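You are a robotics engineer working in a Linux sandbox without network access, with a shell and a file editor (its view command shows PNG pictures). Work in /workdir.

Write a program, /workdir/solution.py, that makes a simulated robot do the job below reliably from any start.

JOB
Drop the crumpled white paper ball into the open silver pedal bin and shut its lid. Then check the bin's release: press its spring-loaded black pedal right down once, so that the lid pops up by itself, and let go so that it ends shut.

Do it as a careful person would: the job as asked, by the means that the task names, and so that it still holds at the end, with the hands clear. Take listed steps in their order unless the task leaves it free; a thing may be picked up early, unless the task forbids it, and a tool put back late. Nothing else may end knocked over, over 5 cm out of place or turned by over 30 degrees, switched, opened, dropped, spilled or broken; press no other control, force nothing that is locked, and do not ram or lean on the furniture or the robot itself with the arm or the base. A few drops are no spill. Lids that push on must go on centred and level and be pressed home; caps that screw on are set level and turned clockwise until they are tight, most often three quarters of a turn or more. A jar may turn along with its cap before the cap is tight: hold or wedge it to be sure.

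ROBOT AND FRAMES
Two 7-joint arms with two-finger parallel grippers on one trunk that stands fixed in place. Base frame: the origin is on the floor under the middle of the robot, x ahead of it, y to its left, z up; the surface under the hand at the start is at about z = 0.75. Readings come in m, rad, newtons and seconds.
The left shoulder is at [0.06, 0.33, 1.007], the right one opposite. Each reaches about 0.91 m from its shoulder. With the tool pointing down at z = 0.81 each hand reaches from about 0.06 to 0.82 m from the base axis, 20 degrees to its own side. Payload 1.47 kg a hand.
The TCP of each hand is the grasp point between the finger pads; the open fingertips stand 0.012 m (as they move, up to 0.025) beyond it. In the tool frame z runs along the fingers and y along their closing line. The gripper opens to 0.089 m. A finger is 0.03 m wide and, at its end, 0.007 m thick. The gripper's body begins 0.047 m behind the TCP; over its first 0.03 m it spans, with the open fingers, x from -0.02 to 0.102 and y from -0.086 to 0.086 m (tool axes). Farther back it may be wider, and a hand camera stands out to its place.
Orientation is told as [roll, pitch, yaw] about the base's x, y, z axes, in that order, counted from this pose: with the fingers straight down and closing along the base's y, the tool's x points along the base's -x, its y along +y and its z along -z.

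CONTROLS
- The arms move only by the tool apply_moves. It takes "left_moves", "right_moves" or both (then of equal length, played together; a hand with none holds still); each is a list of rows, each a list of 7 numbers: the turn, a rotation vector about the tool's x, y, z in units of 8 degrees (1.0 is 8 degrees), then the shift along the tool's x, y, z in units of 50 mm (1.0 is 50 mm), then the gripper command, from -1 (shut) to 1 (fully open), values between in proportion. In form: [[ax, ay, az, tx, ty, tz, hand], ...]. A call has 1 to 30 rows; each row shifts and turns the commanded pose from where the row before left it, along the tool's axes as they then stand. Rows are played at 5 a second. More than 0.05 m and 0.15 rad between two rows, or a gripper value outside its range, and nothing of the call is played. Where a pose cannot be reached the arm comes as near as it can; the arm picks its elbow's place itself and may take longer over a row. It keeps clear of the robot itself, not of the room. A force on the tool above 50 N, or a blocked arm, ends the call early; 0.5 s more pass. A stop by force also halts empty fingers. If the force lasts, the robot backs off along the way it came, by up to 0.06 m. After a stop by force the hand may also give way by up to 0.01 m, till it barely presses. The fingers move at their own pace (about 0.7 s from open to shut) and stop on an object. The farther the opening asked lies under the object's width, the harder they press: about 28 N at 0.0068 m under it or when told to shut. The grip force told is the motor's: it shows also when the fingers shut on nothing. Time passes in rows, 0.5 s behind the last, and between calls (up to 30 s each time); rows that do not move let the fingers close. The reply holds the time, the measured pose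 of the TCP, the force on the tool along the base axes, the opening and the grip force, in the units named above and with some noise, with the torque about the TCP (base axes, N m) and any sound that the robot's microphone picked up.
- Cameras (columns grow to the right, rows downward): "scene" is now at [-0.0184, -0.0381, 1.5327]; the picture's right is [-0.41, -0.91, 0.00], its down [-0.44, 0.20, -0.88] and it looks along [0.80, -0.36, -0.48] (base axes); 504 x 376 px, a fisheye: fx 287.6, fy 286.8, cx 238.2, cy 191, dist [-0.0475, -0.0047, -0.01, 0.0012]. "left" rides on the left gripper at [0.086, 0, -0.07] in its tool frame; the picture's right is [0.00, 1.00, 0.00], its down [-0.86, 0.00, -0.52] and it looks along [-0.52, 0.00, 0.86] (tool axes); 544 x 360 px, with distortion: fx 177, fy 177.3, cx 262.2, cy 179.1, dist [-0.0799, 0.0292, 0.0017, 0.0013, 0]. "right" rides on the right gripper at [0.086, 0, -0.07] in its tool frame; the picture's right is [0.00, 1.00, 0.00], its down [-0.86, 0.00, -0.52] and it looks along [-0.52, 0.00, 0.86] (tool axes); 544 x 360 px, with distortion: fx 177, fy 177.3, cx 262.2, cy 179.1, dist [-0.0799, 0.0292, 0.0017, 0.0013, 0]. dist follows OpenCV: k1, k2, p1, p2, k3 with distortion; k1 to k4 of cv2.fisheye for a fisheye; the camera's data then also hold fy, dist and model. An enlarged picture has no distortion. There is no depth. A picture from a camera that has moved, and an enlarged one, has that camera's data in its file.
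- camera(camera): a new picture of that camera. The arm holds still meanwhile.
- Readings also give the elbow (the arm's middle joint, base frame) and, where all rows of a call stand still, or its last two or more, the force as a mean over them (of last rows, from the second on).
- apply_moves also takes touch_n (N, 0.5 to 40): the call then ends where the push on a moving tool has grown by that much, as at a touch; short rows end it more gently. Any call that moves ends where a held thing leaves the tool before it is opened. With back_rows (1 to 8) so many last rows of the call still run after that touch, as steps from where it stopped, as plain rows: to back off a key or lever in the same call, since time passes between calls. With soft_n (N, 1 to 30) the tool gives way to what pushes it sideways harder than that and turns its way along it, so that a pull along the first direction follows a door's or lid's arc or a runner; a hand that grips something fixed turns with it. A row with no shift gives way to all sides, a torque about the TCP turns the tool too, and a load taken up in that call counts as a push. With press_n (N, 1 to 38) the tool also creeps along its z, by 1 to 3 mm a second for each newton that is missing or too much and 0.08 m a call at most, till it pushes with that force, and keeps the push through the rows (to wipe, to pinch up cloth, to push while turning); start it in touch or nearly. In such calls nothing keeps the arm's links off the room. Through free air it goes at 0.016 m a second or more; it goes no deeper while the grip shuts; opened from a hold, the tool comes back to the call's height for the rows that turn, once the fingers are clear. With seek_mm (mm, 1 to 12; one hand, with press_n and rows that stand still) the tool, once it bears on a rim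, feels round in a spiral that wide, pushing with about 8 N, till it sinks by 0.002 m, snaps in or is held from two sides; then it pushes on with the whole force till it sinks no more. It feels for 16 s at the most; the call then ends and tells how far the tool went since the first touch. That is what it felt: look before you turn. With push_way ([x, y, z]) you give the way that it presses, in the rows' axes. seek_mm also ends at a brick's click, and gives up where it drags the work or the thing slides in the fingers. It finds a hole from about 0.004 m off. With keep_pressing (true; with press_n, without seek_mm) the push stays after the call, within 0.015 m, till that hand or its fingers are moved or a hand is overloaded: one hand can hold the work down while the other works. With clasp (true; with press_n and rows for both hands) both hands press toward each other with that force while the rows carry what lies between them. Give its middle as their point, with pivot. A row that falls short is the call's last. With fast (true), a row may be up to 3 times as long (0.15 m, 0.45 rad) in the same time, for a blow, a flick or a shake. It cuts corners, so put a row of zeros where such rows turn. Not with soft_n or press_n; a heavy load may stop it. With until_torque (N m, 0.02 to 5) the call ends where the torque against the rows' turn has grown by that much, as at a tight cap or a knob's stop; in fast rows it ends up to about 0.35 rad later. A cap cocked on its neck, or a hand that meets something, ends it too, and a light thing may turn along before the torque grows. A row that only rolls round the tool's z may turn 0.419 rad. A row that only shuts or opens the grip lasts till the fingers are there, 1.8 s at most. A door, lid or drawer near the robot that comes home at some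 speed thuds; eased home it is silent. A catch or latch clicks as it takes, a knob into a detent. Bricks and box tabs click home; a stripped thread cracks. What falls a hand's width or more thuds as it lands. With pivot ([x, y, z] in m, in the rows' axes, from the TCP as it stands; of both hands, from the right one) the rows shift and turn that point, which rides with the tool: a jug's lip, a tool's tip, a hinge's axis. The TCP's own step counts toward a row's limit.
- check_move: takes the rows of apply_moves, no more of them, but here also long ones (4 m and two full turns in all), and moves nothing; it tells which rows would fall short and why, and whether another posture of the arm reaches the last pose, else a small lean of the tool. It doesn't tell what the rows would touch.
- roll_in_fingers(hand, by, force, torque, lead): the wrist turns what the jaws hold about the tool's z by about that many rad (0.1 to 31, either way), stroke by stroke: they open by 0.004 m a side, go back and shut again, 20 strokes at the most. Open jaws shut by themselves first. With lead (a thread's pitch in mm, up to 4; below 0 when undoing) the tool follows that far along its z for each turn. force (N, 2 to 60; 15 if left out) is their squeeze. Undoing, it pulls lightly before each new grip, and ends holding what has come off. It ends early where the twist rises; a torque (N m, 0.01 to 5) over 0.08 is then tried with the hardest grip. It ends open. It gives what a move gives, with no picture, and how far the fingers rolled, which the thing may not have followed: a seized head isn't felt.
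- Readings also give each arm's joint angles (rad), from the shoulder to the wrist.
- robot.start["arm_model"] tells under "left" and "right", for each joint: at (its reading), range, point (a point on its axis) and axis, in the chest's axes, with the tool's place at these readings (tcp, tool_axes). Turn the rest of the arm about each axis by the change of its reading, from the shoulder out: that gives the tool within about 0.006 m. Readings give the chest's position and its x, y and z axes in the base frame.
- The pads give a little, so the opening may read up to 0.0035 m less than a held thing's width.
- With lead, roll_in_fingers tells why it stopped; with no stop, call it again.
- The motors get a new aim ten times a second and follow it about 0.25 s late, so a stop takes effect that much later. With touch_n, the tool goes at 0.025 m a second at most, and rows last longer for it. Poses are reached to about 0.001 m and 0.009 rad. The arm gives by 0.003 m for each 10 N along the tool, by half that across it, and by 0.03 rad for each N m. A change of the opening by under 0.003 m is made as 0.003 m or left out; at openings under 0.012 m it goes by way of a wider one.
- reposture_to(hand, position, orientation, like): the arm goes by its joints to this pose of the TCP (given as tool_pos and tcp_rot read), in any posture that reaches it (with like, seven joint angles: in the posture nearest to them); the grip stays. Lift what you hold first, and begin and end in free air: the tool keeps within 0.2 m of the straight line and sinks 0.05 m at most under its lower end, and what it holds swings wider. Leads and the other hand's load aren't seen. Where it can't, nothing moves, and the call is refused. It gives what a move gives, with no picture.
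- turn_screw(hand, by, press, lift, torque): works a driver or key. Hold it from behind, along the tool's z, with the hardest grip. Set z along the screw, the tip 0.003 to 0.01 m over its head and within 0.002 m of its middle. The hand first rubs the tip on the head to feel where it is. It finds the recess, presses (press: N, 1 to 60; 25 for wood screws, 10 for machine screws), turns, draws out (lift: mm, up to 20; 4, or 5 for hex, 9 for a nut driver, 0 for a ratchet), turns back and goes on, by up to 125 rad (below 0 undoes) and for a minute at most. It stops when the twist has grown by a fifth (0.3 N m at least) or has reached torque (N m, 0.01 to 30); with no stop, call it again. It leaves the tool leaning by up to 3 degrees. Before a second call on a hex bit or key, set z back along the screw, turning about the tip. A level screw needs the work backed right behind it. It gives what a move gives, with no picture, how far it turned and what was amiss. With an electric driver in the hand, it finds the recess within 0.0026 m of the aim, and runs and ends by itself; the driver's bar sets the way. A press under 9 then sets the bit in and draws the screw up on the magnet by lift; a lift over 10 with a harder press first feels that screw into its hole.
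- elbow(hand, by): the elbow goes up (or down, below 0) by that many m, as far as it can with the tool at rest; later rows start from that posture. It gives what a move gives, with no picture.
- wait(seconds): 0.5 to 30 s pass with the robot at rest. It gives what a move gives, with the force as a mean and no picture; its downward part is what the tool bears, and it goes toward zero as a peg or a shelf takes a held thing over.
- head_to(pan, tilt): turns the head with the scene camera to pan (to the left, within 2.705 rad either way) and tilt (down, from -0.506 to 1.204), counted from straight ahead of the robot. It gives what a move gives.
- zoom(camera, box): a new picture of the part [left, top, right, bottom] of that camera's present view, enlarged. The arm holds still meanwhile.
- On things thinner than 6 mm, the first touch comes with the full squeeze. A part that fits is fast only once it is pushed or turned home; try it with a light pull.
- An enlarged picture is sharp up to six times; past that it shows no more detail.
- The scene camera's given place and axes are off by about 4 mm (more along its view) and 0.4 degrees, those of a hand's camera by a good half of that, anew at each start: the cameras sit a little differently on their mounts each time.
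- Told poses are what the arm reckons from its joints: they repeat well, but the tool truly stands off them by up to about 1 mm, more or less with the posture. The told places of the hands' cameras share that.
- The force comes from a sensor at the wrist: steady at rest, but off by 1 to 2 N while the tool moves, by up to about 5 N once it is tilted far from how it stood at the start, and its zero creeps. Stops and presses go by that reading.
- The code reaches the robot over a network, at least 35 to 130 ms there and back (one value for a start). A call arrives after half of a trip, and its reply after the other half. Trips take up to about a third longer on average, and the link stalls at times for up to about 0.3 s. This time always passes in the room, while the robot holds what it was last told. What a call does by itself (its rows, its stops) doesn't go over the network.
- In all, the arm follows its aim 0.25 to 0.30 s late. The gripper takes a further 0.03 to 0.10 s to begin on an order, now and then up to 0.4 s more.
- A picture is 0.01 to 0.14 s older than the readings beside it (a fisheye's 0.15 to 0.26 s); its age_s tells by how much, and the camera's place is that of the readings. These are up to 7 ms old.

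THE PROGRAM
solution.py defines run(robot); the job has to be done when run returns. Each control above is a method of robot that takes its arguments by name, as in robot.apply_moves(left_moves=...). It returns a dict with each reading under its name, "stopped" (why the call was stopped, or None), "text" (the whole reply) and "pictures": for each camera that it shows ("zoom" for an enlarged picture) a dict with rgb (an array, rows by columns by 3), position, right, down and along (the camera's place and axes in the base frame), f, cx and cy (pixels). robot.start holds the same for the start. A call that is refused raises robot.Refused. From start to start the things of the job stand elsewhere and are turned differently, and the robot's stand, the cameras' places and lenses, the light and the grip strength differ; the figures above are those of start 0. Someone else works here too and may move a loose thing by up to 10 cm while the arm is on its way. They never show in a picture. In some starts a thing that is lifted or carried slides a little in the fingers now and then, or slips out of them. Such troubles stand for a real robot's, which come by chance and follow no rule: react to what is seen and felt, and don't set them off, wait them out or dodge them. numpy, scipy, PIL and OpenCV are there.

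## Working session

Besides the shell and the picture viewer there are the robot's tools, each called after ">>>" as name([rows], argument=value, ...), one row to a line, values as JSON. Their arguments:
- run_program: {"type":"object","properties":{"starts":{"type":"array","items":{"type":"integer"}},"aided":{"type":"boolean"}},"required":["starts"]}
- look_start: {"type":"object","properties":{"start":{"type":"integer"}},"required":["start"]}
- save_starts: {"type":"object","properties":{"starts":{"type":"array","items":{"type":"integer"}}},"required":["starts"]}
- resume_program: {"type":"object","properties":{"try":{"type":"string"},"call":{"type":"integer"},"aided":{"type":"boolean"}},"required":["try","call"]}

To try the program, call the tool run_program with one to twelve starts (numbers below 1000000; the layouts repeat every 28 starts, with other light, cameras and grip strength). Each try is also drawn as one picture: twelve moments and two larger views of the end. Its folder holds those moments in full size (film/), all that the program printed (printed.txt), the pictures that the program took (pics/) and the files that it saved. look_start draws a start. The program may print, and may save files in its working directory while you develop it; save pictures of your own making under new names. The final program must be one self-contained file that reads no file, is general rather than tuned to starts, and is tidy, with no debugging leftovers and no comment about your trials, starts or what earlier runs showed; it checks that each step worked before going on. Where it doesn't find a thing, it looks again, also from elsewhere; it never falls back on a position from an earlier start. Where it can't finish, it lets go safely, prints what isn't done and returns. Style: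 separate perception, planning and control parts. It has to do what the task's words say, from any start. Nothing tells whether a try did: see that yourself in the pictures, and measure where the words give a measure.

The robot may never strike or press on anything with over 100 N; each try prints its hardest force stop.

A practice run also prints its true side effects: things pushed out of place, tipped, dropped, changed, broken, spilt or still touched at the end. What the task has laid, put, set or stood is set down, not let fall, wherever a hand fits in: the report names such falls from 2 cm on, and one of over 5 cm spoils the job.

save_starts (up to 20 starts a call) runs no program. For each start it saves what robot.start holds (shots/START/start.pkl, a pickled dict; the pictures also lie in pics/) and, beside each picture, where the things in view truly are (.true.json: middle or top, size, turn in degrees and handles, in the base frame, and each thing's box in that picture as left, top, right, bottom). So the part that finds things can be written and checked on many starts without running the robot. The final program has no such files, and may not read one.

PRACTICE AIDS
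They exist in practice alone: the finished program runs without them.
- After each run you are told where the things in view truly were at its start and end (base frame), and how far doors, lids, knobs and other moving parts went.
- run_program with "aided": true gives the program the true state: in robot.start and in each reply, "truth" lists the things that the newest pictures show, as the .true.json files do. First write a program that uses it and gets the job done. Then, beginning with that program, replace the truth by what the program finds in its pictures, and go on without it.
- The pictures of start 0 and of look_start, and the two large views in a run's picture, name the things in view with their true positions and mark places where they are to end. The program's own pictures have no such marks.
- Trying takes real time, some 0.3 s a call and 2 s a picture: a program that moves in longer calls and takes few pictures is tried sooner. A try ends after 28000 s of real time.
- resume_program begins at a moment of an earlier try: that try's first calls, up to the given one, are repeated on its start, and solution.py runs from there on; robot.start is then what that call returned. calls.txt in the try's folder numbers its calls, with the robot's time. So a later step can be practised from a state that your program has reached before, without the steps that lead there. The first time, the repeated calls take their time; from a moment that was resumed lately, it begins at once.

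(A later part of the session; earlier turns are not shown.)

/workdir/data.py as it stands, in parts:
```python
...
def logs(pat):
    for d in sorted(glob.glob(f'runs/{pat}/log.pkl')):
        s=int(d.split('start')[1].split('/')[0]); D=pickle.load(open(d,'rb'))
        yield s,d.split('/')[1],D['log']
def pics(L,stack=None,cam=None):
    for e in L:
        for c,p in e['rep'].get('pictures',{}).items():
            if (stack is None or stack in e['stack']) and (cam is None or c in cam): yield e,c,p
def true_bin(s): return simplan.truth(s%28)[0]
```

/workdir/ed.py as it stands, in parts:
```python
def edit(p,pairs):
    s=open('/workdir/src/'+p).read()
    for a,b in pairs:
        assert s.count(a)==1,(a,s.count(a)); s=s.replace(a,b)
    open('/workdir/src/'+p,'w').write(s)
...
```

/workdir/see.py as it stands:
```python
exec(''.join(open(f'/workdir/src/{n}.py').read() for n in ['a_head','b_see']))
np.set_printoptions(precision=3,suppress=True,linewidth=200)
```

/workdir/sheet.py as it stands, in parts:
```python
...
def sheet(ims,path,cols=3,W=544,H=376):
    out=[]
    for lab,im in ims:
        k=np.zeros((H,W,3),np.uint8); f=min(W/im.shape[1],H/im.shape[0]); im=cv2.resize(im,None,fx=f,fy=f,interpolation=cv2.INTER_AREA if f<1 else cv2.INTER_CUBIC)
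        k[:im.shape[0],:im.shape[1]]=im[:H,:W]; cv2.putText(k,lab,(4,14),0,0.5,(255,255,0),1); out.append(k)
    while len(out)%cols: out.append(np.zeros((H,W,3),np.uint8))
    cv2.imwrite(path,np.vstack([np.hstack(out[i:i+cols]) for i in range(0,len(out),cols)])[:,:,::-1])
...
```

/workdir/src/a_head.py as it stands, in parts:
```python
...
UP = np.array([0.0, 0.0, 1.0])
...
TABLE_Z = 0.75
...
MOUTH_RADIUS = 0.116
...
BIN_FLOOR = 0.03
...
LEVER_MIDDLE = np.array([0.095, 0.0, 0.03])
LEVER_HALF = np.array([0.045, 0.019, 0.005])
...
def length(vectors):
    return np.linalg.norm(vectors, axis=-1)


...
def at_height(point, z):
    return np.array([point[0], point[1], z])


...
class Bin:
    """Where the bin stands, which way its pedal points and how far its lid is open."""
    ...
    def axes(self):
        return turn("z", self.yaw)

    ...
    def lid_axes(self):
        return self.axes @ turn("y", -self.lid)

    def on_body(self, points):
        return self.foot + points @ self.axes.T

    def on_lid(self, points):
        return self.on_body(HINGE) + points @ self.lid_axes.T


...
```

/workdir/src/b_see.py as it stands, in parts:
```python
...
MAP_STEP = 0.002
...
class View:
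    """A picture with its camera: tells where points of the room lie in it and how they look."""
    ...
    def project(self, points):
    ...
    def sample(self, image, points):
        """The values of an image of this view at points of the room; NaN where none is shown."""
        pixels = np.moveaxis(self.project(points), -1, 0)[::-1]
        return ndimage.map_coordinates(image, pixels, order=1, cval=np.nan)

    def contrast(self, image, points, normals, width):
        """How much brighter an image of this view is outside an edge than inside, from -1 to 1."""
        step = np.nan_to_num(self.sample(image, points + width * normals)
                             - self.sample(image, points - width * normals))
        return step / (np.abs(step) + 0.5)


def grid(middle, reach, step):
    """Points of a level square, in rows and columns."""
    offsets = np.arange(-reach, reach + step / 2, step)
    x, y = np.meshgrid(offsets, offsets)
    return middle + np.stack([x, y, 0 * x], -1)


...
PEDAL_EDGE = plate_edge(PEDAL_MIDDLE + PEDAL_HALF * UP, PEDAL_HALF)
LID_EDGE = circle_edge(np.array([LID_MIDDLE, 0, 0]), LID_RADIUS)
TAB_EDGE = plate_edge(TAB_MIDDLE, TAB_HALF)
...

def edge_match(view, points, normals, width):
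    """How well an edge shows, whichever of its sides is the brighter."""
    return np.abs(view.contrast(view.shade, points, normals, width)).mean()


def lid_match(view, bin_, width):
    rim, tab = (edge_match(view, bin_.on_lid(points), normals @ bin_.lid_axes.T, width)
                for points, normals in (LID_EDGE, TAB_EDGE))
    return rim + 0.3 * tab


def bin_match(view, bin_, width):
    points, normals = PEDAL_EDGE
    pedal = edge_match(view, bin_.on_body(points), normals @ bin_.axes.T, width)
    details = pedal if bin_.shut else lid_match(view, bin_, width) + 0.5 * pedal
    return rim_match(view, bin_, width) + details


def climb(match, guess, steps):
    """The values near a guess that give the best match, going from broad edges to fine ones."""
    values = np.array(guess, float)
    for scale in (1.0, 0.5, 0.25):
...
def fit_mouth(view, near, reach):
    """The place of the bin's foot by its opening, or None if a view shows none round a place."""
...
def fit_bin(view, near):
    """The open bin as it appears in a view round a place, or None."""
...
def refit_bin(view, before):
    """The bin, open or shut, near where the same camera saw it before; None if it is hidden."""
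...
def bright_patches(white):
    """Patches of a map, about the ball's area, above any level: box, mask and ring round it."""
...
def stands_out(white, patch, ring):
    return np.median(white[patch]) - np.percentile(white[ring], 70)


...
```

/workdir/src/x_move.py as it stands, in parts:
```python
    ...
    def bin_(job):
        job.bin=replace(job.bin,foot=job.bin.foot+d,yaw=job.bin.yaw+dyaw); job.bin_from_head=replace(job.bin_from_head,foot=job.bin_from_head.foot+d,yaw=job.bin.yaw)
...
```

```bash
cd /workdir && cat p7.py data.py src/z_dev.py src/x_move.py; ls runs | tail -40; grep -n ">>" runs/019_start14/trace.txt | cut -c1-220
```

```text
import data,time,sys
exec(open('see.py').read())
rng=np.random.default_rng(0); E={}
for s,name,L in data.logs(sys.argv[1]):
    Z=list(data.pics(L,None,['zoom']))
    B=fit_bin(View(Z[0][2]),data.true_bin(s).foot)
    for k,(e,c,z) in enumerate(Z):
        V=View(z); a=rng.uniform(0,6.28); G=Bin(B.foot+0.1*np.array([np.cos(a),np.sin(a),0]),B.yaw+rng.uniform(-.3,.3),0.0)
        feet=grid(G.foot,FARTHEST_MOVE,0.003).reshape(-1,3); mo,to=mouth_match(V,feet,.005),top_match(V,feet,.005); far=length(feet-B.foot)>0.02
        t=time.time(); F=refit_bin(V,G,0.25); t=time.time()-t
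        key='/'.join(x for x in e['stack'] if x not in('g','close_up','look_at_bin'))
        if F is None: print('NONE',name,key,e['n'],mo.max(),to.max()); continue
        if length(F.foot-B.foot)>0.008: print('OFF',name,key,e['n'],F.foot-B.foot,mo.max(),to.max())
        E.setdefault(key,[]).append([*(1000*(F.foot-B.foot)[:2]),np.degrees(F.yaw-B.yaw),np.degrees(F.lid),mo.max(),to.max(),max(mo[far].max(),to[far].max()),t])
print('dx dy dyaw lid mouth top far t')
for k,v in E.items(): v=np.array(v); print(k,len(v)); print('  ',v.min(0)); print('  ',v.max(0))
import pickle,glob,numpy as np
import simplan
def logs(pat):
    for d in sorted(glob.glob(f'runs/{pat}/log.pkl')):
        s=int(d.split('start')[1].split('/')[0]); D=pickle.load(open(d,'rb'))
        yield s,d.split('/')[1],D['log']
def pics(L,stack=None,cam=None):
    for e in L:
        for c,p in e['rep'].get('pictures',{}).items():
            if (stack is None or stack in e['stack']) and (cam is None or c in cam): yield e,c,p
def true_bin(s): return simplan.truth(s%28)[0]


import pickle as _pk, time as _tm, sys as _sys
np.set_printoptions(precision=4,suppress=True,linewidth=200)
if 'TRUTH' not in globals(): TRUTH={}
_LOG=open('trace.txt','w')
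def _p(*a): print(*a,file=_LOG); _LOG.flush()
class _Spy:
    def __init__(s,r):
        s.r=r; s.start=r.start; s.Refused=r.Refused; s.log=[]; s.n=0; s.note(r.start); s.rd=dict(r.start)
    def note(s,rep):
        for t in rep.get('truth',[]): TRUTH[t['name']]=t
    def __getattr__(s,name):
        f=getattr(s.r,name)
        def g(**k):
            rep=f(**k); s.n+=1; s.note(rep)
            fr=_sys._getframe(1); st=[]
            while fr and fr.f_code.co_name!='_run': st.append(fr.f_code.co_name); fr=fr.f_back
            st=[x for x in st[::-1] if x not in('run','play','picture')]
            s.rd.update({a:b for a,b in rep.items() if a.startswith(('left_','right_'))})
            s.log.append(dict(n=s.n,name=name,args=k,stack=st,rep=rep,truth=dict(TRUTH),rd={a:b for a,b in s.rd.items() if a.startswith(('left_','right_'))}))
            ex={a:b for a,b in rep.items() if not a.startswith(('left_','right_','chest','head p')) and 'allow a turn' not in a and a not in('text','pictures','truth','time') and b is not None}
            tr={a[-4:]:(b['now'] if 'now' in b else b['centre']) for a,b in TRUTH.items() if a!='pedal bin'}
            if name=='apply_moves':
                h='left' if 'left_moves' in k else 'right'
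                _p(s.n,rep['time'],'/'.join(st[-3:]),h[0],len(k[h+'_moves']),rep[h+'_tool_pos'],'F',rep[h+'_contact_force'],'gap',rep[h+'_finger_gap'],'q',np.round(rep[h+'_joint angles'],2).tolist(),ex or '',tr or '')
            elif name=='check_move': _p(s.n,'check',rep['text'][:150])
            else: _p(s.n,name,k.get('camera',''),'/'.join(st[-3:]),rep.get('heard',''),tr or '')
            return rep
        return g
_real_run=run
def _wrap(name):
    f=getattr(Job,name)
    def g(self,*a,**k):
        r=f(self,*a,**k); _p('   >>',name,r.place if isinstance(r,Ball) else r[1] if isinstance(r,tuple) else r); return r
    setattr(Job,name,g)
for _n in ('sight_ball','sight_mouth','find_ball','look_at_bin'):
    if hasattr(Job,_n): _wrap(_n)
def _run(robot):
    spy=_Spy(robot); t=_tm.process_time()
    try: (globals().get('_experiment') or _real_run)(spy)
    finally:
        _p('cpu',_tm.process_time()-t)
        _pk.dump(dict(start=robot.start,log=spy.log),open('log.pkl','wb'))
run=_run
def _experiment(robot):
    """A wrong belief stands for a move by somebody else just after the last look."""
    rng=np.random.default_rng(int(robot.start['pictures']['scene']['rgb'].sum())+SALT)
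    kind=KINDS[rng.integers(len(KINDS))]; a=rng.uniform(0,6.28); d=rng.uniform(0.05,0.1)*np.array([np.cos(a),np.sin(a),0]); dyaw=rng.uniform(-.25,.25)
    print('SCENARIO',kind,d,round(dyaw,2)); done=[]
    def once(cls,name,f,after=False):
        old=getattr(cls,name)
        def new(self,*a,**k):
            if not done and not after: done.append(1); f(self)
            r=old(self,*a,**k)
            if not done: done.append(1); f(self)
            return r
        setattr(cls,name,new)
    def ball(job): job.ball=replace(job.ball,place=job.ball.place+d)
    def bin_(job):
        job.bin=replace(job.bin,foot=job.bin.foot+d,yaw=job.bin.yaw+dyaw); job.bin_from_head=replace(job.bin_from_head,foot=job.bin_from_head.foot+d,yaw=job.bin.yaw)
    if kind=='ball': once(Job,'pick',ball)
    if kind=='bin-pick': once(Job,'pick',bin_)
    if kind=='bin-carry':
        old=Job.path_for
        def pf(self,hand,f):
            if f is Planner.to_drop and not done: done.append(1); bin_(self)
            return old(self,hand,f)
        Job.path_for=pf
    if kind=='bin-lid': once(Job,'lead_lid_down',bin_)
    if kind=='bin-pedal': once(Job,'press_pedal',bin_)
    _real_run(robot)
SALT,KINDS=0,['ball','bin-pick','bin-carry','bin-lid','bin-pedal']
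016_start75
016_start76
016_start77
016_start78
016_start82
016_start83
017_start0
017_start1
017_start10
017_start14
017_start2
017_start3
017_start4
017_start6
017_start7
017_start9
018_start0
018_start1
018_start11
018_start12
018_start13
018_start16
018_start17
018_start19
018_start2
018_start5
018_start7
018_start8
019_start11
019_start12
019_start14
019_start15
019_start17
019_start18
019_start19
019_start20
019_start3
019_start4
019_start6
019_start9
12:   >> find_ball [ 0.3855 -0.2599  0.768 ]
21:   >> look_at_bin Bin(foot=array([ 0.6599, -0.1505,  0.7375]), yaw=np.float64(2.4579427077102665), lid=np.float64(1.660051682802895))
23:   >> sight_ball [ 0.0513 -0.0803  0.    ]
28:   >> look_at_bin Bin(foot=array([ 0.6599, -0.1504,  0.7375]), yaw=np.float64(2.4579620082917737), lid=np.float64(1.660159375531866))
30:   >> sight_ball [ 0.0019  0.0043 -0.    ]
33:   >> sight_ball [-0.0014 -0.0005 -0.    ]
39:   >> look_at_bin Bin(foot=array([ 0.6599, -0.1505,  0.7375]), yaw=np.float64(2.4578999660332204), lid=np.float64(1.6603480879807138))
44:   >> look_at_bin Bin(foot=array([ 0.6591, -0.1495,  0.7375]), yaw=np.float64(2.4672467450471354), lid=np.float64(1.7050553488200877))
46:   >> sight_mouth None
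55:   >> look_at_bin Bin(foot=array([ 0.6599, -0.1504,  0.7375]), yaw=np.float64(2.458148063860636), lid=np.float64(1.6607654668849623))
66:   >> look_at_bin Bin(foot=array([ 0.6617, -0.1499,  0.7375]), yaw=np.float64(3.0758473039030396), lid=np.float64(0.0))
74:   >> look_at_bin Bin(foot=array([ 0.6525, -0.1487,  0.7375]), yaw=np.float64(2.4438769925029975), lid=np.float64(0.0))
80:   >> look_at_bin Bin(foot=array([ 0.6628, -0.1504,  0.7375]), yaw=np.float64(3.0202086724174957), lid=np.float64(0.0))
93:   >> look_at_bin Bin(foot=array([ 0.6619, -0.15  ,  0.7375]), yaw=np.float64(3.07940070885907), lid=np.float64(0.0))
101:   >> look_at_bin Bin(foot=array([ 0.6622, -0.1502,  0.7375]), yaw=np.float64(3.075828434572384), lid=np.float64(0.0))
107:   >> look_at_bin Bin(foot=array([ 0.6616, -0.1499,  0.7375]), yaw=np.float64(2.472797855181797), lid=np.float64(0.0))
120:   >> look_at_bin Bin(foot=array([ 0.6626, -0.1503,  0.7375]), yaw=np.float64(3.0623094593004305), lid=np.float64(0.0))
128:   >> look_at_bin Bin(foot=array([ 0.6616, -0.1499,  0.7375]), yaw=np.float64(2.472761070063374), lid=np.float64(0.0))
134:   >> look_at_bin Bin(foot=array([ 0.6629, -0.1503,  0.7375]), yaw=np.float64(2.4689626276327488), lid=np.float64(0.0))
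147:   >> look_at_bin Bin(foot=array([ 0.6615, -0.1499,  0.7375]), yaw=np.float64(2.473013696545343), lid=np.float64(0.0))
155:   >> look_at_bin Bin(foot=array([ 0.6616, -0.15  ,  0.7375]), yaw=np.float64(2.6951605729864343), lid=np.float64(0.0))
161:   >> look_at_bin Bin(foot=array([ 0.6601, -0.1498,  0.7375]), yaw=np.float64(2.4377489747909062), lid=np.float64(1.159524997206984))
173:   >> look_at_bin Bin(foot=array([ 0.6615, -0.1498,  0.7375]), yaw=np.float64(2.473627231274712), lid=np.float64(0.0))
```

```bash
cd /workdir && cat see.py sheet.py; sed -n 60,68p runs/019_start14/trace.txt | cut -c1-160
```

```text
exec(''.join(open(f'/workdir/src/{n}.py').read() for n in ['a_head','b_see']))
np.set_printoptions(precision=3,suppress=True,linewidth=200)
import pickle,sys,numpy as np,cv2
def sheet(ims,path,cols=3,W=544,H=376):
    out=[]
    for lab,im in ims:
        k=np.zeros((H,W,3),np.uint8); f=min(W/im.shape[1],H/im.shape[0]); im=cv2.resize(im,None,fx=f,fy=f,interpolation=cv2.INTER_AREA if f<1 else cv2.INTER_CUBIC)
        k[:im.shape[0],:im.shape[1]]=im[:H,:W]; cv2.putText(k,lab,(4,14),0,0.5,(255,255,0),1); out.append(k)
    while len(out)%cols: out.append(np.zeros((H,W,3),np.uint8))
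    cv2.imwrite(path,np.vstack([np.hstack(out[i:i+cols]) for i in range(0,len(out),cols)])[:,:,::-1])
if __name__=='__main__':
    import glob
    L=pickle.load(open(glob.glob(f'runs/{sys.argv[1]}*/log.pkl')[0],'rb'))['log']; ns=list(map(int,sys.argv[2:]))
    sheet([(f"{e['n']} {e['stack'][-1]}",p['rgb']) for e in L if e['n'] in ns for p in e['rep']['pictures'].values()],'v/a.png')
50 76.3 lead_lid_down/withdraw/shift r 6 [0.4792, -0.0269, 1.1411] F [2.2, 0.0, 2.5] gap 0.0485 q [0.78, -0.06, 0.24, 1.93, -1.11, 1.35, 0.29]  {'ball': [0.656,
51 check every row is in reach
52 85.7 rest/follow/go r 18 [0.2776, -0.4786, 1.2305] F [0.0, 0.3, 0.2] gap 0.0485 q [1.01, -0.95, -0.55, 1.69, -0.58, 2.23, -2.26]  {'ball': [0.656, -0.068, 0.
53 86.9 clear_hands/rest/set_gap r 1 [0.2776, -0.479, 1.2301] F [-0.1, -0.5, 0.2] gap 0.0885 q [1.01, -0.95, -0.55, 1.69, -0.58, 2.23, -2.26]  {'ball': [0.656, 
54 camera scene look_at_bin/close_up/towards  {'ball': [0.656, -0.068, 0.787], ' lid': -0.0, 'edal': -0.0}
55 zoom scene g/look_at_bin/close_up  {'ball': [0.656, -0.068, 0.787], ' lid': -0.0, 'edal': -0.0}
   >> look_at_bin Bin(foot=array([ 0.6617, -0.1499,  0.7375]), yaw=np.float64(3.0758473039030396), lid=np.float64(0.0))
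56 check every row is in reach
57 92.0 press_pedal/approach/set_gap r 1 [0.2776, -0.4789, 1.2301] F [-0.4, -0.3, 0.1] gap 0.0 q [1.01, -0.95, -0.55, 1.69, -0.58, 2.23, -2.26]  {'ball': [0.656
```

```bash
cd /workdir && cat > p11.py <<'E'
import pickle,sys
exec(open('see.py').read())
L=pickle.load(open('runs/019_start14/log.pkl','rb'))['log']
z=[e for e in L if e['n']==55][0]['rep']['pictures']['zoom']
V=View(z); im=z['rgb'].copy()
f=2; im=cv2.resize(im,None,fx=f,fy=f,interpolation=cv2.INTER_CUBIC)
for yaw,c in ((3.0758,(255,0,0)),(2.4728,(0,255,0))):
    B=Bin(np.array([0.6617,-0.1499,0.7375]),yaw,0.)
    for p in V.project(B.on_body(PEDAL_EDGE[0])): cv2.circle(im,tuple(int(v*f) for v in p),2,c,-1)
    for p in V.project(B.on_lid(TAB_EDGE[0])): cv2.circle(im,tuple(int(v*f) for v in p),2,c,-1)
cv2.imwrite('v/a.png',im[:,:,::-1]); print(im.shape)
E
python3 p11.py
```

```text
(1008, 1008, 3)
```

View /workdir/v/a.png

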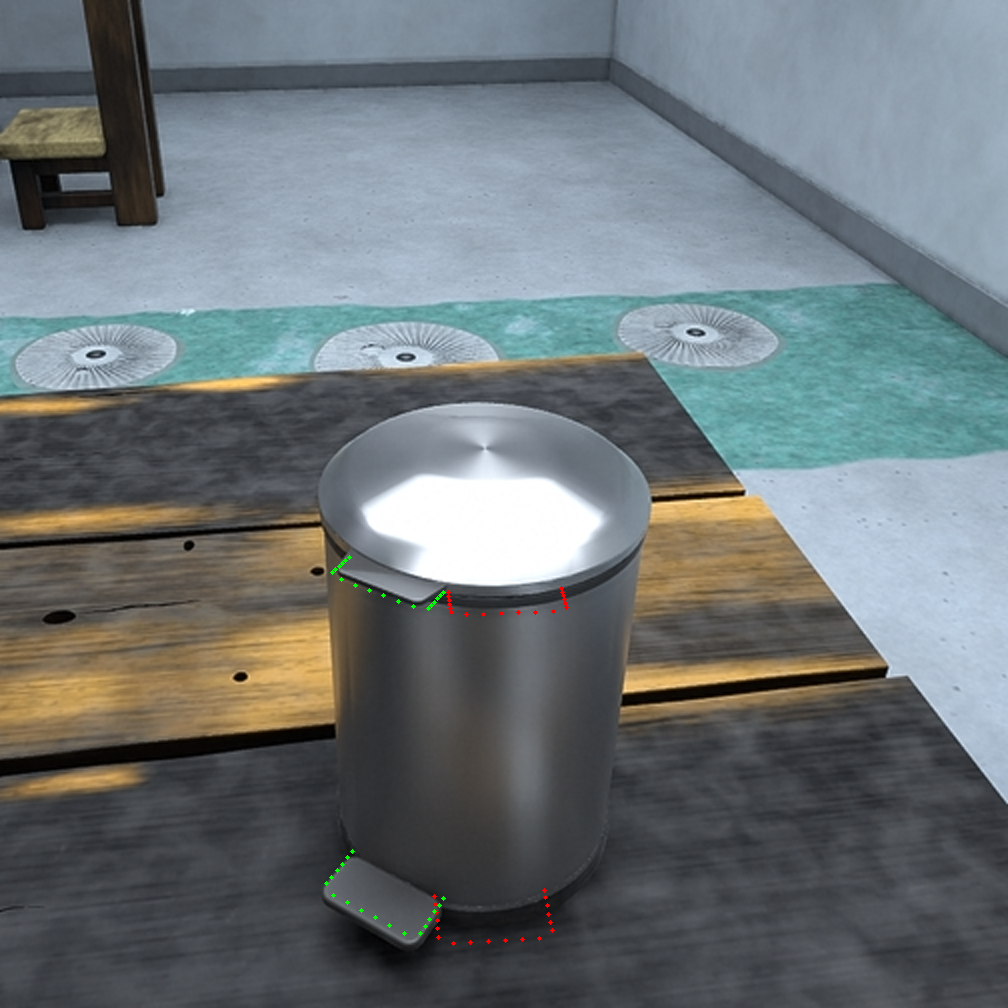

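```bash
cd /workdir && cat > p12.py <<'E'
import data,time,sys,pickle,os
exec(open('see.py').read())
if not os.path.exists('shut.pkl'):
    S=[]
    for s,name,L in data.logs('01[2-9]*'):
        Z=list(data.pics(L,None,['zoom']))
        if not Z: continue
        B=fit_bin(View(Z[0][2]),data.true_bin(s).foot)
        for e,c,z in Z:
            if not any(x in e['stack'] for x in('survey_bin','read_lid')): continue
            V=View(z); F=refit_bin(V,B)
            if F is None or not F.shut: continue
            S.append((name,e['n'],{k:v for k,v in z.items()},B,F,data.true_bin(s).yaw))
    pickle.dump([(a,b,c,(B.foot,B.yaw,B.lid),(F.foot,F.yaw,F.lid),y) for a,b,c,B,F,y in S],open('shut.pkl','wb'))
S=pickle.load(open('shut.pkl','rb')); print(len(S))
d=np.radians(np.arange(-44,45,2)); R={}
for name,n,z,B,F,y in S:
    V=View(z); B=Bin(*B); F=Bin(*F)
    for w in (0.008,0.005):
        P=[];T=[]
        for a in d:
            b=Bin(F.foot,B.yaw+a,0.)
            P.append(V.contrast(V.shade,b.on_body(PEDAL_EDGE[0]),PEDAL_EDGE[1]@b.axes.T,w))
            T.append(V.contrast(V.shade,b.on_lid(TAB_EDGE[0]),TAB_EDGE[1]@b.axes.T,w))
        P=np.array(P);T=np.array(T)
        for k,sc in dict(absP=np.abs(P).mean(1),sP=-P.mean(1),absT=np.abs(T).mean(1),sT=-T.mean(1),absPT=np.abs(P).mean(1)+np.abs(T).mean(1),sPT=-P.mean(1)-T.mean(1),sPaT=-P.mean(1)+np.abs(T).mean(1),aPsT=np.abs(P).mean(1)-T.mean(1)).items():
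            R.setdefault((k,w),[]).append((sc[np.abs(d)<np.radians(5)].max()-sc[np.abs(d)>np.radians(11)].max(),np.degrees(d[sc.argmax()]),name))
for k,v in R.items():
    m=np.array([x[0] for x in v]); e=np.array([x[1] for x in v])
    print(k,'margin min/5%/med',np.round([m.min(),np.percentile(m,5),np.median(m)],2),'bad',(np.abs(e)>8).sum(),'max err',np.abs(e).max(),v[m.argmin()][2])
E
time python3 p12.py
```

```text
137
('absP', 0.008) margin min/5%/med [-0.36  0.14  0.25] bad 2 max err 12.000000000000002 019_start20
('sP', 0.008) margin min/5%/med [-0.55  0.48  0.53] bad 2 max err 12.000000000000002 019_start20
('absT', 0.008) margin min/5%/med [-0.1  -0.08 -0.01] bad 73 max err 44.0 019_start19
('sT', 0.008) margin min/5%/med [-0.28 -0.14  0.02] bad 57 max err 44.0 016_start74
('absPT', 0.008) margin min/5%/med [-0.45  0.18  0.27] bad 2 max err 12.000000000000002 019_start20
('sPT', 0.008) margin min/5%/med [-0.46  0.43  0.64] bad 2 max err 10.0 019_start20
('sPaT', 0.008) margin min/5%/med [-0.62  0.47  0.56] bad 2 max err 12.000000000000002 019_start20
('aPsT', 0.008) margin min/5%/med [-0.26  0.18  0.44] bad 2 max err 10.0 019_start20
('absP', 0.005) margin min/5%/med [-0.3   0.11  0.26] bad 2 max err 10.0 019_start20
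('sP', 0.005) margin min/5%/med [-0.42  0.32  0.48] bad 2 max err 10.0 019_start20
('absT', 0.005) margin min/5%/med [-0.14 -0.05  0.03] bad 26 max err 44.0 019_start20
('sT', 0.005) margin min/5%/med [-0.28 -0.24 -0.12] bad 129 max err 44.0 015_start60
('absPT', 0.005) margin min/5%/med [-0.38  0.17  0.37] bad 2 max err 10.0 019_start20
('sPT', 0.005) margin min/5%/med [-0.28  0.26  0.43] bad 2 max err 10.0 019_start20
('sPaT', 0.005) margin min/5%/med [-0.52  0.3   0.57] bad 2 max err 10.0 019_start20
('aPsT', 0.005) margin min/5%/med [-0.15  0.13  0.28] bad 2 max err 10.0 019_start20
real	1m51.747s
user	1m46.813s
sys	0m4.618s
```

```bash
cd /workdir && cat ed.py && cp -r src src_v2 && python3 - <<'E'
from ed import *
edit('src/b_see.py',[('''def edge_match(view, points, normals, width):
    """How well an edge shows, whichever of its sides is the brighter."""
    return np.abs(view.contrast(view.shade, points, normals, width)).mean()


def lid_match(view, bin_, width):
    rim, tab = (edge_match(view, bin_.on_lid(points), normals @ bin_.lid_axes.T, width)
                for points, normals in (LID_EDGE, TAB_EDGE))
    return rim + 0.3 * tab


def bin_match(view, bin_, width):
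    points, normals = PEDAL_EDGE
    pedal = edge_match(view, bin_.on_body(points), normals @ bin_.axes.T, width)
    details''','''def lid_match(view, bin_, width):
    """How well the edges of the open lid and its tab show, whichever side is the brighter."""
    rim, tab = (view.contrast(view.shade, bin_.on_lid(points), normals @ bin_.lid_axes.T, width)
                for points, normals in (LID_EDGE, TAB_EDGE))
    return np.abs(rim).mean() + 0.3 * np.abs(tab).mean()


def pedal_match(view, bin_, width):
    """How well the lit top of the pedal shows against its flanks and its shadow."""
    points, normals = PEDAL_EDGE
    return -view.contrast(view.shade, bin_.on_body(points), normals @ bin_.axes.T, width).mean()


def bin_match(view, bin_, width):
    pedal = pedal_match(view, bin_, width)
    details''')])
E
cat > p13.py <<'E'
import data,time,sys,pickle,os
src=sys.argv[1]
exec(''.join(open(f'/workdir/{src}/{n}.py').read() for n in ['a_head','b_see']))
np.set_printoptions(precision=3,suppress=True,linewidth=200)
if not os.path.exists('open.pkl'):
    O=[]
    for s,name,L in data.logs('01[2-9]*'):
        Z=list(data.pics(L,None,['zoom'])); T=data.true_bin(s)
        if Z: O.append((name,Z[0][2],(T.foot,T.yaw,T.lid)))
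    pickle.dump(O,open('open.pkl','wb'))
rng=np.random.default_rng(0); E=[]; first={}
wrap=lambda a:(a+np.pi)%(2*np.pi)-np.pi
for name,z,T in pickle.load(open('open.pkl','rb')):
    T=Bin(*T); B=fit_bin(View(z),T.foot+[*rng.uniform(-.01,.01,2),0]); first[name]=B,T
    E.append([*(1000*(B.foot-T.foot)),np.degrees(wrap(B.yaw-T.yaw)),np.degrees(B.lid-T.lid)])
E=np.array(E); print('open',len(E),'mean',E.mean(0),'sd',E.std(0),'min',E.min(0),'max',E.max(0))
E=[]
for name,n,z,_,_,y in pickle.load(open('shut.pkl','rb')):
    B,T=first[name]; V=View(z)
    for k in range(3):
        G=replace(B,foot=B.foot+[*rng.uniform(-.07,.07,2),0],yaw=B.yaw+rng.uniform(-.3,.3))
        F=refit_bin(V,G); e=[*(1000*(F.foot-B.foot)[:2]),np.degrees(wrap(F.yaw-T.yaw)),F.lid]
        if abs(e[2])>5 or np.hypot(*e[:2])>6: print(name,n,np.round(e,1))
        else: E.append(e)
E=np.array(E); print('shut',len(E),'mean',E.mean(0),'sd',E.std(0),'min',E.min(0),'max',E.max(0))
E
python3 p13.py src > /tmp/new.txt; python3 p13.py src_v2 > /tmp/old.txt; cat /tmp/new.txt; echo; cat /tmp/old.txt
```

```text
def edit(p,pairs):
    s=open('/workdir/src/'+p).read()
    for a,b in pairs:
        assert s.count(a)==1,(a,s.count(a)); s=s.replace(a,b)
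    open('/workdir/src/'+p,'w').write(s)
def between(p,a,b):
    s=open('/workdir/src/'+p).read(); return s[s.index(a):s.index(b)]
open 64 mean [ 4.49   1.202 -2.021  0.336  0.942] sd [4.761 4.305 4.723 0.581 0.449] min [ -6.466  -9.242 -14.526  -1.017  -0.116] max [15.582 12.75   8.322  1.85   1.745]
017_start14 109 [ 2.3  0.7 35.4  0. ]
017_start14 132 [ 2.3  0.7 35.3  0. ]
017_start14 132 [ 2.3  0.7 35.3  0. ]
017_start14 132 [ 2.3  0.7 35.3  0. ]
018_start19 108 [10.   3.7  2.8  0. ]
018_start19 108 [10.   3.7  2.8  0. ]
018_start19 108 [10.1  3.7  2.8  0. ]
018_start19 131 [10.1  3.6  2.8  0. ]
018_start19 131 [10.1  3.6  2.8  0. ]
018_start19 131 [10.1  3.6  2.8  0. ]
018_start8 66 [19.  23.9  6.2  0. ]
018_start8 66 [19.  23.9  6.2  0. ]
018_start8 66 [19.  23.9  6.2  0. ]
018_start8 89 [18.9 24.   6.1  0. ]
018_start8 89 [18.9 24.   6.1  0. ]
018_start8 89 [18.9 24.   6.1  0. ]
019_start14 55 [ 2.2  0.5 35.4  0. ]
019_start14 55 [ 2.2  0.5 35.4  0. ]
019_start14 79 [ 2.   0.5 36.4  0. ]
019_start14 127 [ 2.1  0.5 36.4  0. ]
019_start14 150 [ 2.   0.6 36.6  0. ]
019_start19 100 [10.3  2.2  4.3  0. ]
019_start19 100 [10.3  2.2  4.3  0. ]
019_start19 100 [10.3  2.2  4.3  0. ]
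019_start19 122 [9.9 2.1 4.1 0. ]
019_start19 122 [9.9 2.1 4.1 0. ]
019_start19 122 [9.9 2.1 4.1 0. ]
019_start20 70 [ 28.4 -20.   10.3   0. ]
019_start20 70 [ 28.8 -22.5   9.6   0. ]
019_start20 70 [ 28.7 -22.5   9.6   0. ]
019_start20 93 [ 28.9 -22.6   9.5   0. ]
019_start20 93 [ 28.9 -22.6   9.5   0. ]
019_start20 93 [ 28.9 -22.6   9.5   0. ]
019_start3 72 [ 19.3 -28.5   4.6   0. ]
019_start3 72 [ 19.2 -28.6   4.6   0. ]
019_start3 72 [ 19.3 -28.5   4.6   0. ]
019_start3 95 [ 19.2 -28.7   4.6   0. ]
019_start3 95 [ 19.2 -28.7   4.6   0. ]
019_start3 95 [ 19.2 -28.7   4.6   0. ]
shut 372 mean [1.07  0.366 1.01  0.   ] sd [0.821 0.496 0.641 0.   ] min [-2.557 -1.214 -0.591  0.   ] max [2.531 1.361 2.588 0.   ]

open 64 mean [ 4.49   1.202 -2.021  0.336  0.942] sd [4.761 4.305 4.723 0.581 0.449] min [ -6.466  -9.242 -14.526  -1.017  -0.116] max [15.582 12.75   8.322  1.85   1.745]
017_start14 109 [ 2.3  0.7 35.4  0. ]
017_start14 132 [ 2.3  0.7 35.3  0. ]
017_start14 132 [ 2.3  0.7 35.3  0. ]
017_start14 132 [ 2.3  0.7 35.3  0. ]
018_start19 108 [10.   3.7  2.8  0. ]
018_start19 108 [10.   3.7  2.8  0. ]
018_start19 108 [10.1  3.7  2.8  0. ]
018_start19 131 [10.1  3.6  2.8  0. ]
018_start19 131 [10.1  3.6  2.8  0. ]
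018_start19 131 [10.1  3.6  2.8  0. ]
018_start8 66 [19.  23.9  6.2  0. ]
018_start8 66 [19.  23.9  6.2  0. ]
018_start8 66 [19.  23.9  6.2  0. ]
018_start8 89 [18.9 24.   6.1  0. ]
018_start8 89 [18.9 24.   6.1  0. ]
018_start8 89 [18.9 24.   6.1  0. ]
019_start14 55 [ 2.2  0.5 35.4  0. ]
019_start14 55 [ 2.2  0.5 35.4  0. ]
019_start14 79 [ 2.   0.5 36.4  0. ]
019_start14 127 [ 2.1  0.5 36.4  0. ]
019_start14 150 [ 2.   0.6 36.6  0. ]
019_start19 100 [10.3  2.2  4.3  0. ]
019_start19 100 [10.3  2.2  4.3  0. ]
019_start19 100 [10.3  2.2  4.3  0. ]
019_start19 122 [9.9 2.1 4.1 0. ]
019_start19 122 [9.9 2.1 4.1 0. ]
019_start19 122 [9.9 2.1 4.1 0. ]
019_start20 70 [ 28.4 -20.   10.3   0. ]
019_start20 70 [ 28.8 -22.5   9.6   0. ]
019_start20 70 [ 28.7 -22.5   9.6   0. ]
019_start20 93 [ 28.9 -22.6   9.5   0. ]
019_start20 93 [ 28.9 -22.6   9.5   0. ]
019_start20 93 [ 28.9 -22.6   9.5   0. ]
019_start3 72 [ 19.3 -28.5   4.6   0. ]
019_start3 72 [ 19.2 -28.6   4.6   0. ]
019_start3 72 [ 19.3 -28.5   4.6   0. ]
019_start3 95 [ 19.2 -28.7   4.6   0. ]
019_start3 95 [ 19.2 -28.7   4.6   0. ]
019_start3 95 [ 19.2 -28.7   4.6   0. ]
shut 372 mean [1.07  0.366 1.01  0.   ] sd [0.821 0.496 0.641 0.   ] min [-2.557 -1.214 -0.591  0.   ] max [2.531 1.361 2.588 0.   ]Traceback (most recent call last):
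  File "<stdin>", line 2, in <module>
  File "/workdir/ed.py", line 2, in edit
    s=open('/workdir/src/'+p).read()
      ~~~~^^^^^^^^^^^^^^^^^^^
FileNotFoundError: [Errno 2] No such file or directory: '/workdir/src/src/b_see.py'
```

```bash
cd /workdir && python3 - <<'E'
from ed import *
edit('b_see.py',[('''def edge_match(view, points, normals, width):
    """How well an edge shows, whichever of its sides is the brighter."""
    return np.abs(view.contrast(view.shade, points, normals, width)).mean()


def lid_match(view, bin_, width):
    rim, tab = (edge_match(view, bin_.on_lid(points), normals @ bin_.lid_axes.T, width)
                for points, normals in (LID_EDGE, TAB_EDGE))
    return rim + 0.3 * tab


def bin_match(view, bin_, width):
    points, normals = PEDAL_EDGE
    pedal = edge_match(view, bin_.on_body(points), normals @ bin_.axes.T, width)
    details''','''def lid_match(view, bin_, width):
    """How well the edges of the open lid and its tab show, whichever side is the brighter."""
    rim, tab = (view.contrast(view.shade, bin_.on_lid(points), normals @ bin_.lid_axes.T, width)
                for points, normals in (LID_EDGE, TAB_EDGE))
    return np.abs(rim).mean() + 0.3 * np.abs(tab).mean()


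def pedal_match(view, bin_, width):
    """How well the lit top of the pedal shows against its flanks and its shadow."""
    points, normals = PEDAL_EDGE
    return -view.contrast(view.shade, bin_.on_body(points), normals @ bin_.axes.T, width).mean()


def bin_match(view, bin_, width):
    pedal = pedal_match(view, bin_, width)
    details''')])
E
python3 p13.py src | uniq
```

```text
open 64 mean [ 4.322  1.259 -1.921  0.346  0.971] sd [4.613 4.306 4.602 0.558 0.47 ] min [ -6.613  -9.235 -15.263  -0.822  -0.121] max [15.575 12.72   8.279  1.846  1.928]
018_start19 108 [10.1  3.7  2.8  0. ]
018_start19 131 [10.7  4.   3.   0. ]
018_start19 131 [10.5  3.9  2.9  0. ]
018_start8 66 [19.  24.   6.2  0. ]
018_start8 89 [18.8 24.1  6.1  0. ]
018_start8 89 [18.8 24.1  6.2  0. ]
018_start8 89 [18.8 24.1  6.1  0. ]
019_start19 100 [10.3  2.2  4.3  0. ]
019_start19 122 [9.9 2.  4.1 0. ]
019_start20 70 [ 28.8 -22.5   9.6   0. ]
019_start20 93 [ 28.9 -22.6   9.5   0. ]
019_start3 72 [ 19.3 -28.5   4.6   0. ]
019_start3 95 [ 19.2 -28.6   4.6   0. ]
019_start3 95 [ 19.3 -28.6   4.6   0. ]
019_start3 95 [ 19.2 -28.6   4.6   0. ]
shut 381 mean [0.858 0.354 0.96  0.   ] sd [1.262 0.464 0.642 0.   ] min [-4.226 -1.214 -0.788  0.   ] max [2.531 1.386 2.587 0.   ]
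```

```bash
cd /workdir && cat > p14.py <<'E'
import data,time,sys,pickle,os
exec(open('see.py').read())
if not os.path.exists('inside.pkl'):
    S=[]
    for s,name,L in data.logs('01[2-9]*'):
        T=data.true_bin(s); rel=False
        for e in L:
            for c,p in e['rep'].get('pictures',{}).items():
                if c in('left','right') and e['name']=='camera':
                    if length((np.array(p['position'])-T.foot)[:2])>0.15 or p['position'][2]<1.1: continue
                    V=View(p,True); f=fit_mouth(V,T.foot,0.13)
                    if f is None: continue
                    S.append((name,e['n'],e['stack'][-3:],p,(at_height(f,TABLE_Z),T.yaw,T.lid),e['rd'][c+'_finger_gap']))
    pickle.dump(S,open('inside.pkl','wb'))
S=pickle.load(open('inside.pkl','rb')); print(len(S))
def score(view,bin_):
    points = grid(BIN_FLOOR * UP, MOUTH_RADIUS + 0.03, MAP_STEP)
    white = view.sample(view.whiteness, bin_.on_body(points))
    beside_lever = (np.abs(points - LEVER_MIDDLE) > LEVER_HALF)[..., :2].any(-1)
    on_floor = beside_lever & (length(points[..., :2]) < MOUTH_RADIUS)
    best=(0,0)
    for box, patch, ring in bright_patches(white):
        patch, ring = patch & on_floor[box], ring & beside_lever[box]
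        if patch.sum() * MAP_STEP ** 2 > 0.0005: best=max(best,(stands_out(white[box], patch, ring),patch.sum()*MAP_STEP**2))
    return best,white
ims=[]
for name,n,st,p,B,gap in S:
    V=View(p,True); B=Bin(*B); (c,a),white=score(V,B)
    kind='held' if 'sight_mouth' in st else 'drop' if 'drop' in st else 'look'
    if (kind=='held' and c>0.15) or (kind=='drop' and c<0.6) or kind=='look':
        print(name,n,kind,round(c,2),round(a*1e4,1),gap)
        w=np.clip((np.nan_to_num(white)-2.5)/3*255,0,255).astype(np.uint8); ims.append((f'{name[:3]}-{name[9:]} {n} {kind} {c:.2f}',np.dstack([w]*3)))
import sheet; sheet.sheet(ims,'v/a.png',cols=6,W=230,H=230)
E
python3 p14.py
```

```text
131
012_start23 27 drop 0.58 21.2 0.0887
012_start25 27 drop 0.52 23.5 0.0888
012_start27 27 drop 0.52 16.4 0.0889
012_start28 27 held 0.19 9.9 0.0319
012_start28 30 drop 0.54 19.9 0.0888
012_start5 30 drop 0.47 20.3 0.0888
015_start56 27 drop 0.59 8.6 0.0887
015_start59 30 drop 0.54 22.0 0.0888
015_start60 27 drop 0.58 14.4 0.0883
015_start62 27 held 0.2 39.1 0.032
015_start63 27 drop 0.42 10.6 0.0889
015_start65 27 drop 0.47 16.7 0.0889
015_start66 27 held 0.36 26.7 0.0325
015_start66 30 drop 0.47 14.8 0.0887
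015_start68 27 drop 0.55 19.2 0.0884
015_start69 30 drop 0.54 18.4 0.0888
016_start61 40 drop 0.43 18.2 0.0889
016_start70 40 drop 0.44 19.6 0.0888
016_start72 37 held 0.46 35.1 0.0332
016_start72 40 drop 0.49 16.4 0.0884
016_start74 35 drop 0.49 11.0 0.0888
016_start75 40 drop 0.52 22.2 0.0889
016_start76 37 held 0.5 34.2 0.0365
016_start76 40 drop 0.57 16.1 0.0887
016_start77 37 held 0.25 25.8 0.0324
016_start77 40 drop 0.5 19.3 0.0888
016_start83 35 drop 0.56 9.0 0.0889
017_start0 58 held 0.53 33.7 0.0264
017_start0 61 drop 0.43 19.4 0.0889
017_start1 59 drop 0.59 10.8 0.0887
017_start10 56 held 0.37 38.0 0.0317
017_start10 59 drop 0.52 19.1 0.0887
017_start14 41 look 0 0.0 0.0
017_start14 92 drop 0.59 18.8 0.0885
017_start2 36 look 0.58 23.2 0.0
017_start3 61 held 0.32 48.6 0.0372
017_start3 64 drop 0.4 12.4 0.0888
017_start4 61 held 0.48 29.6 0.0328
017_start4 64 drop 0.49 16.2 0.0888
017_start6 36 look 0.1 44.4 0.0
017_start6 50 look 0.51 19.6 0.0888
017_start9 61 held 0.37 30.3 0.0331
017_start9 64 drop 0.53 21.8 0.0888
018_start0 51 drop 0.47 15.3 0.0889
018_start1 35 drop 0.58 17.6 0.0887
018_start11 40 drop 0.25 11.5 0.0885
018_start12 32 held 0.55 29.5 0.0328
018_start12 35 drop 0.52 8.3 0.0889
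018_start16 40 drop 0.48 12.5 0.0888
018_start17 50 held 0.17 17.9 0.032
018_start17 66 held 0.24 46.8 0.032
018_start19 74 held 0.53 29.4 0.0324
018_start19 77 drop 0.46 22.7 0.0889
018_start2 35 drop 0.54 18.1 0.0888
018_start5 40 drop 0.52 22.0 0.0884
018_start7 40 drop 0.52 19.2 0.0888
018_start8 48 held 0.24 8.2 0.0341
018_start8 51 drop 0.43 16.6 0.0889
019_start11 35 drop 0.41 16.5 0.0889
019_start12 32 held 0.57 32.8 0.0323
019_start12 35 drop 0.56 17.1 0.0889
019_start14 40 drop 0.38 10.4 0.0885
019_start17 43 held 0.27 23.2 0.032
019_start17 46 drop 0.47 17.4 0.0889
019_start18 43 held 0.23 6.6 0.0328
019_start18 46 drop 0.47 5.6 0.0884
019_start19 69 drop 0.44 19.6 0.0889
019_start20 37 held 0.27 10.3 0.0363
019_start20 40 drop 0.35 20.0 0.0888
019_start3 35 drop 0.09 21.7 0.0888
019_start3 40 look 0.41 9.6 0.0888
019_start4 51 drop 0.49 12.1 0.0888
019_start6 43 held 0.22 33.4 0.0324
019_start9 46 drop 0.52 19.1 0.0888
```

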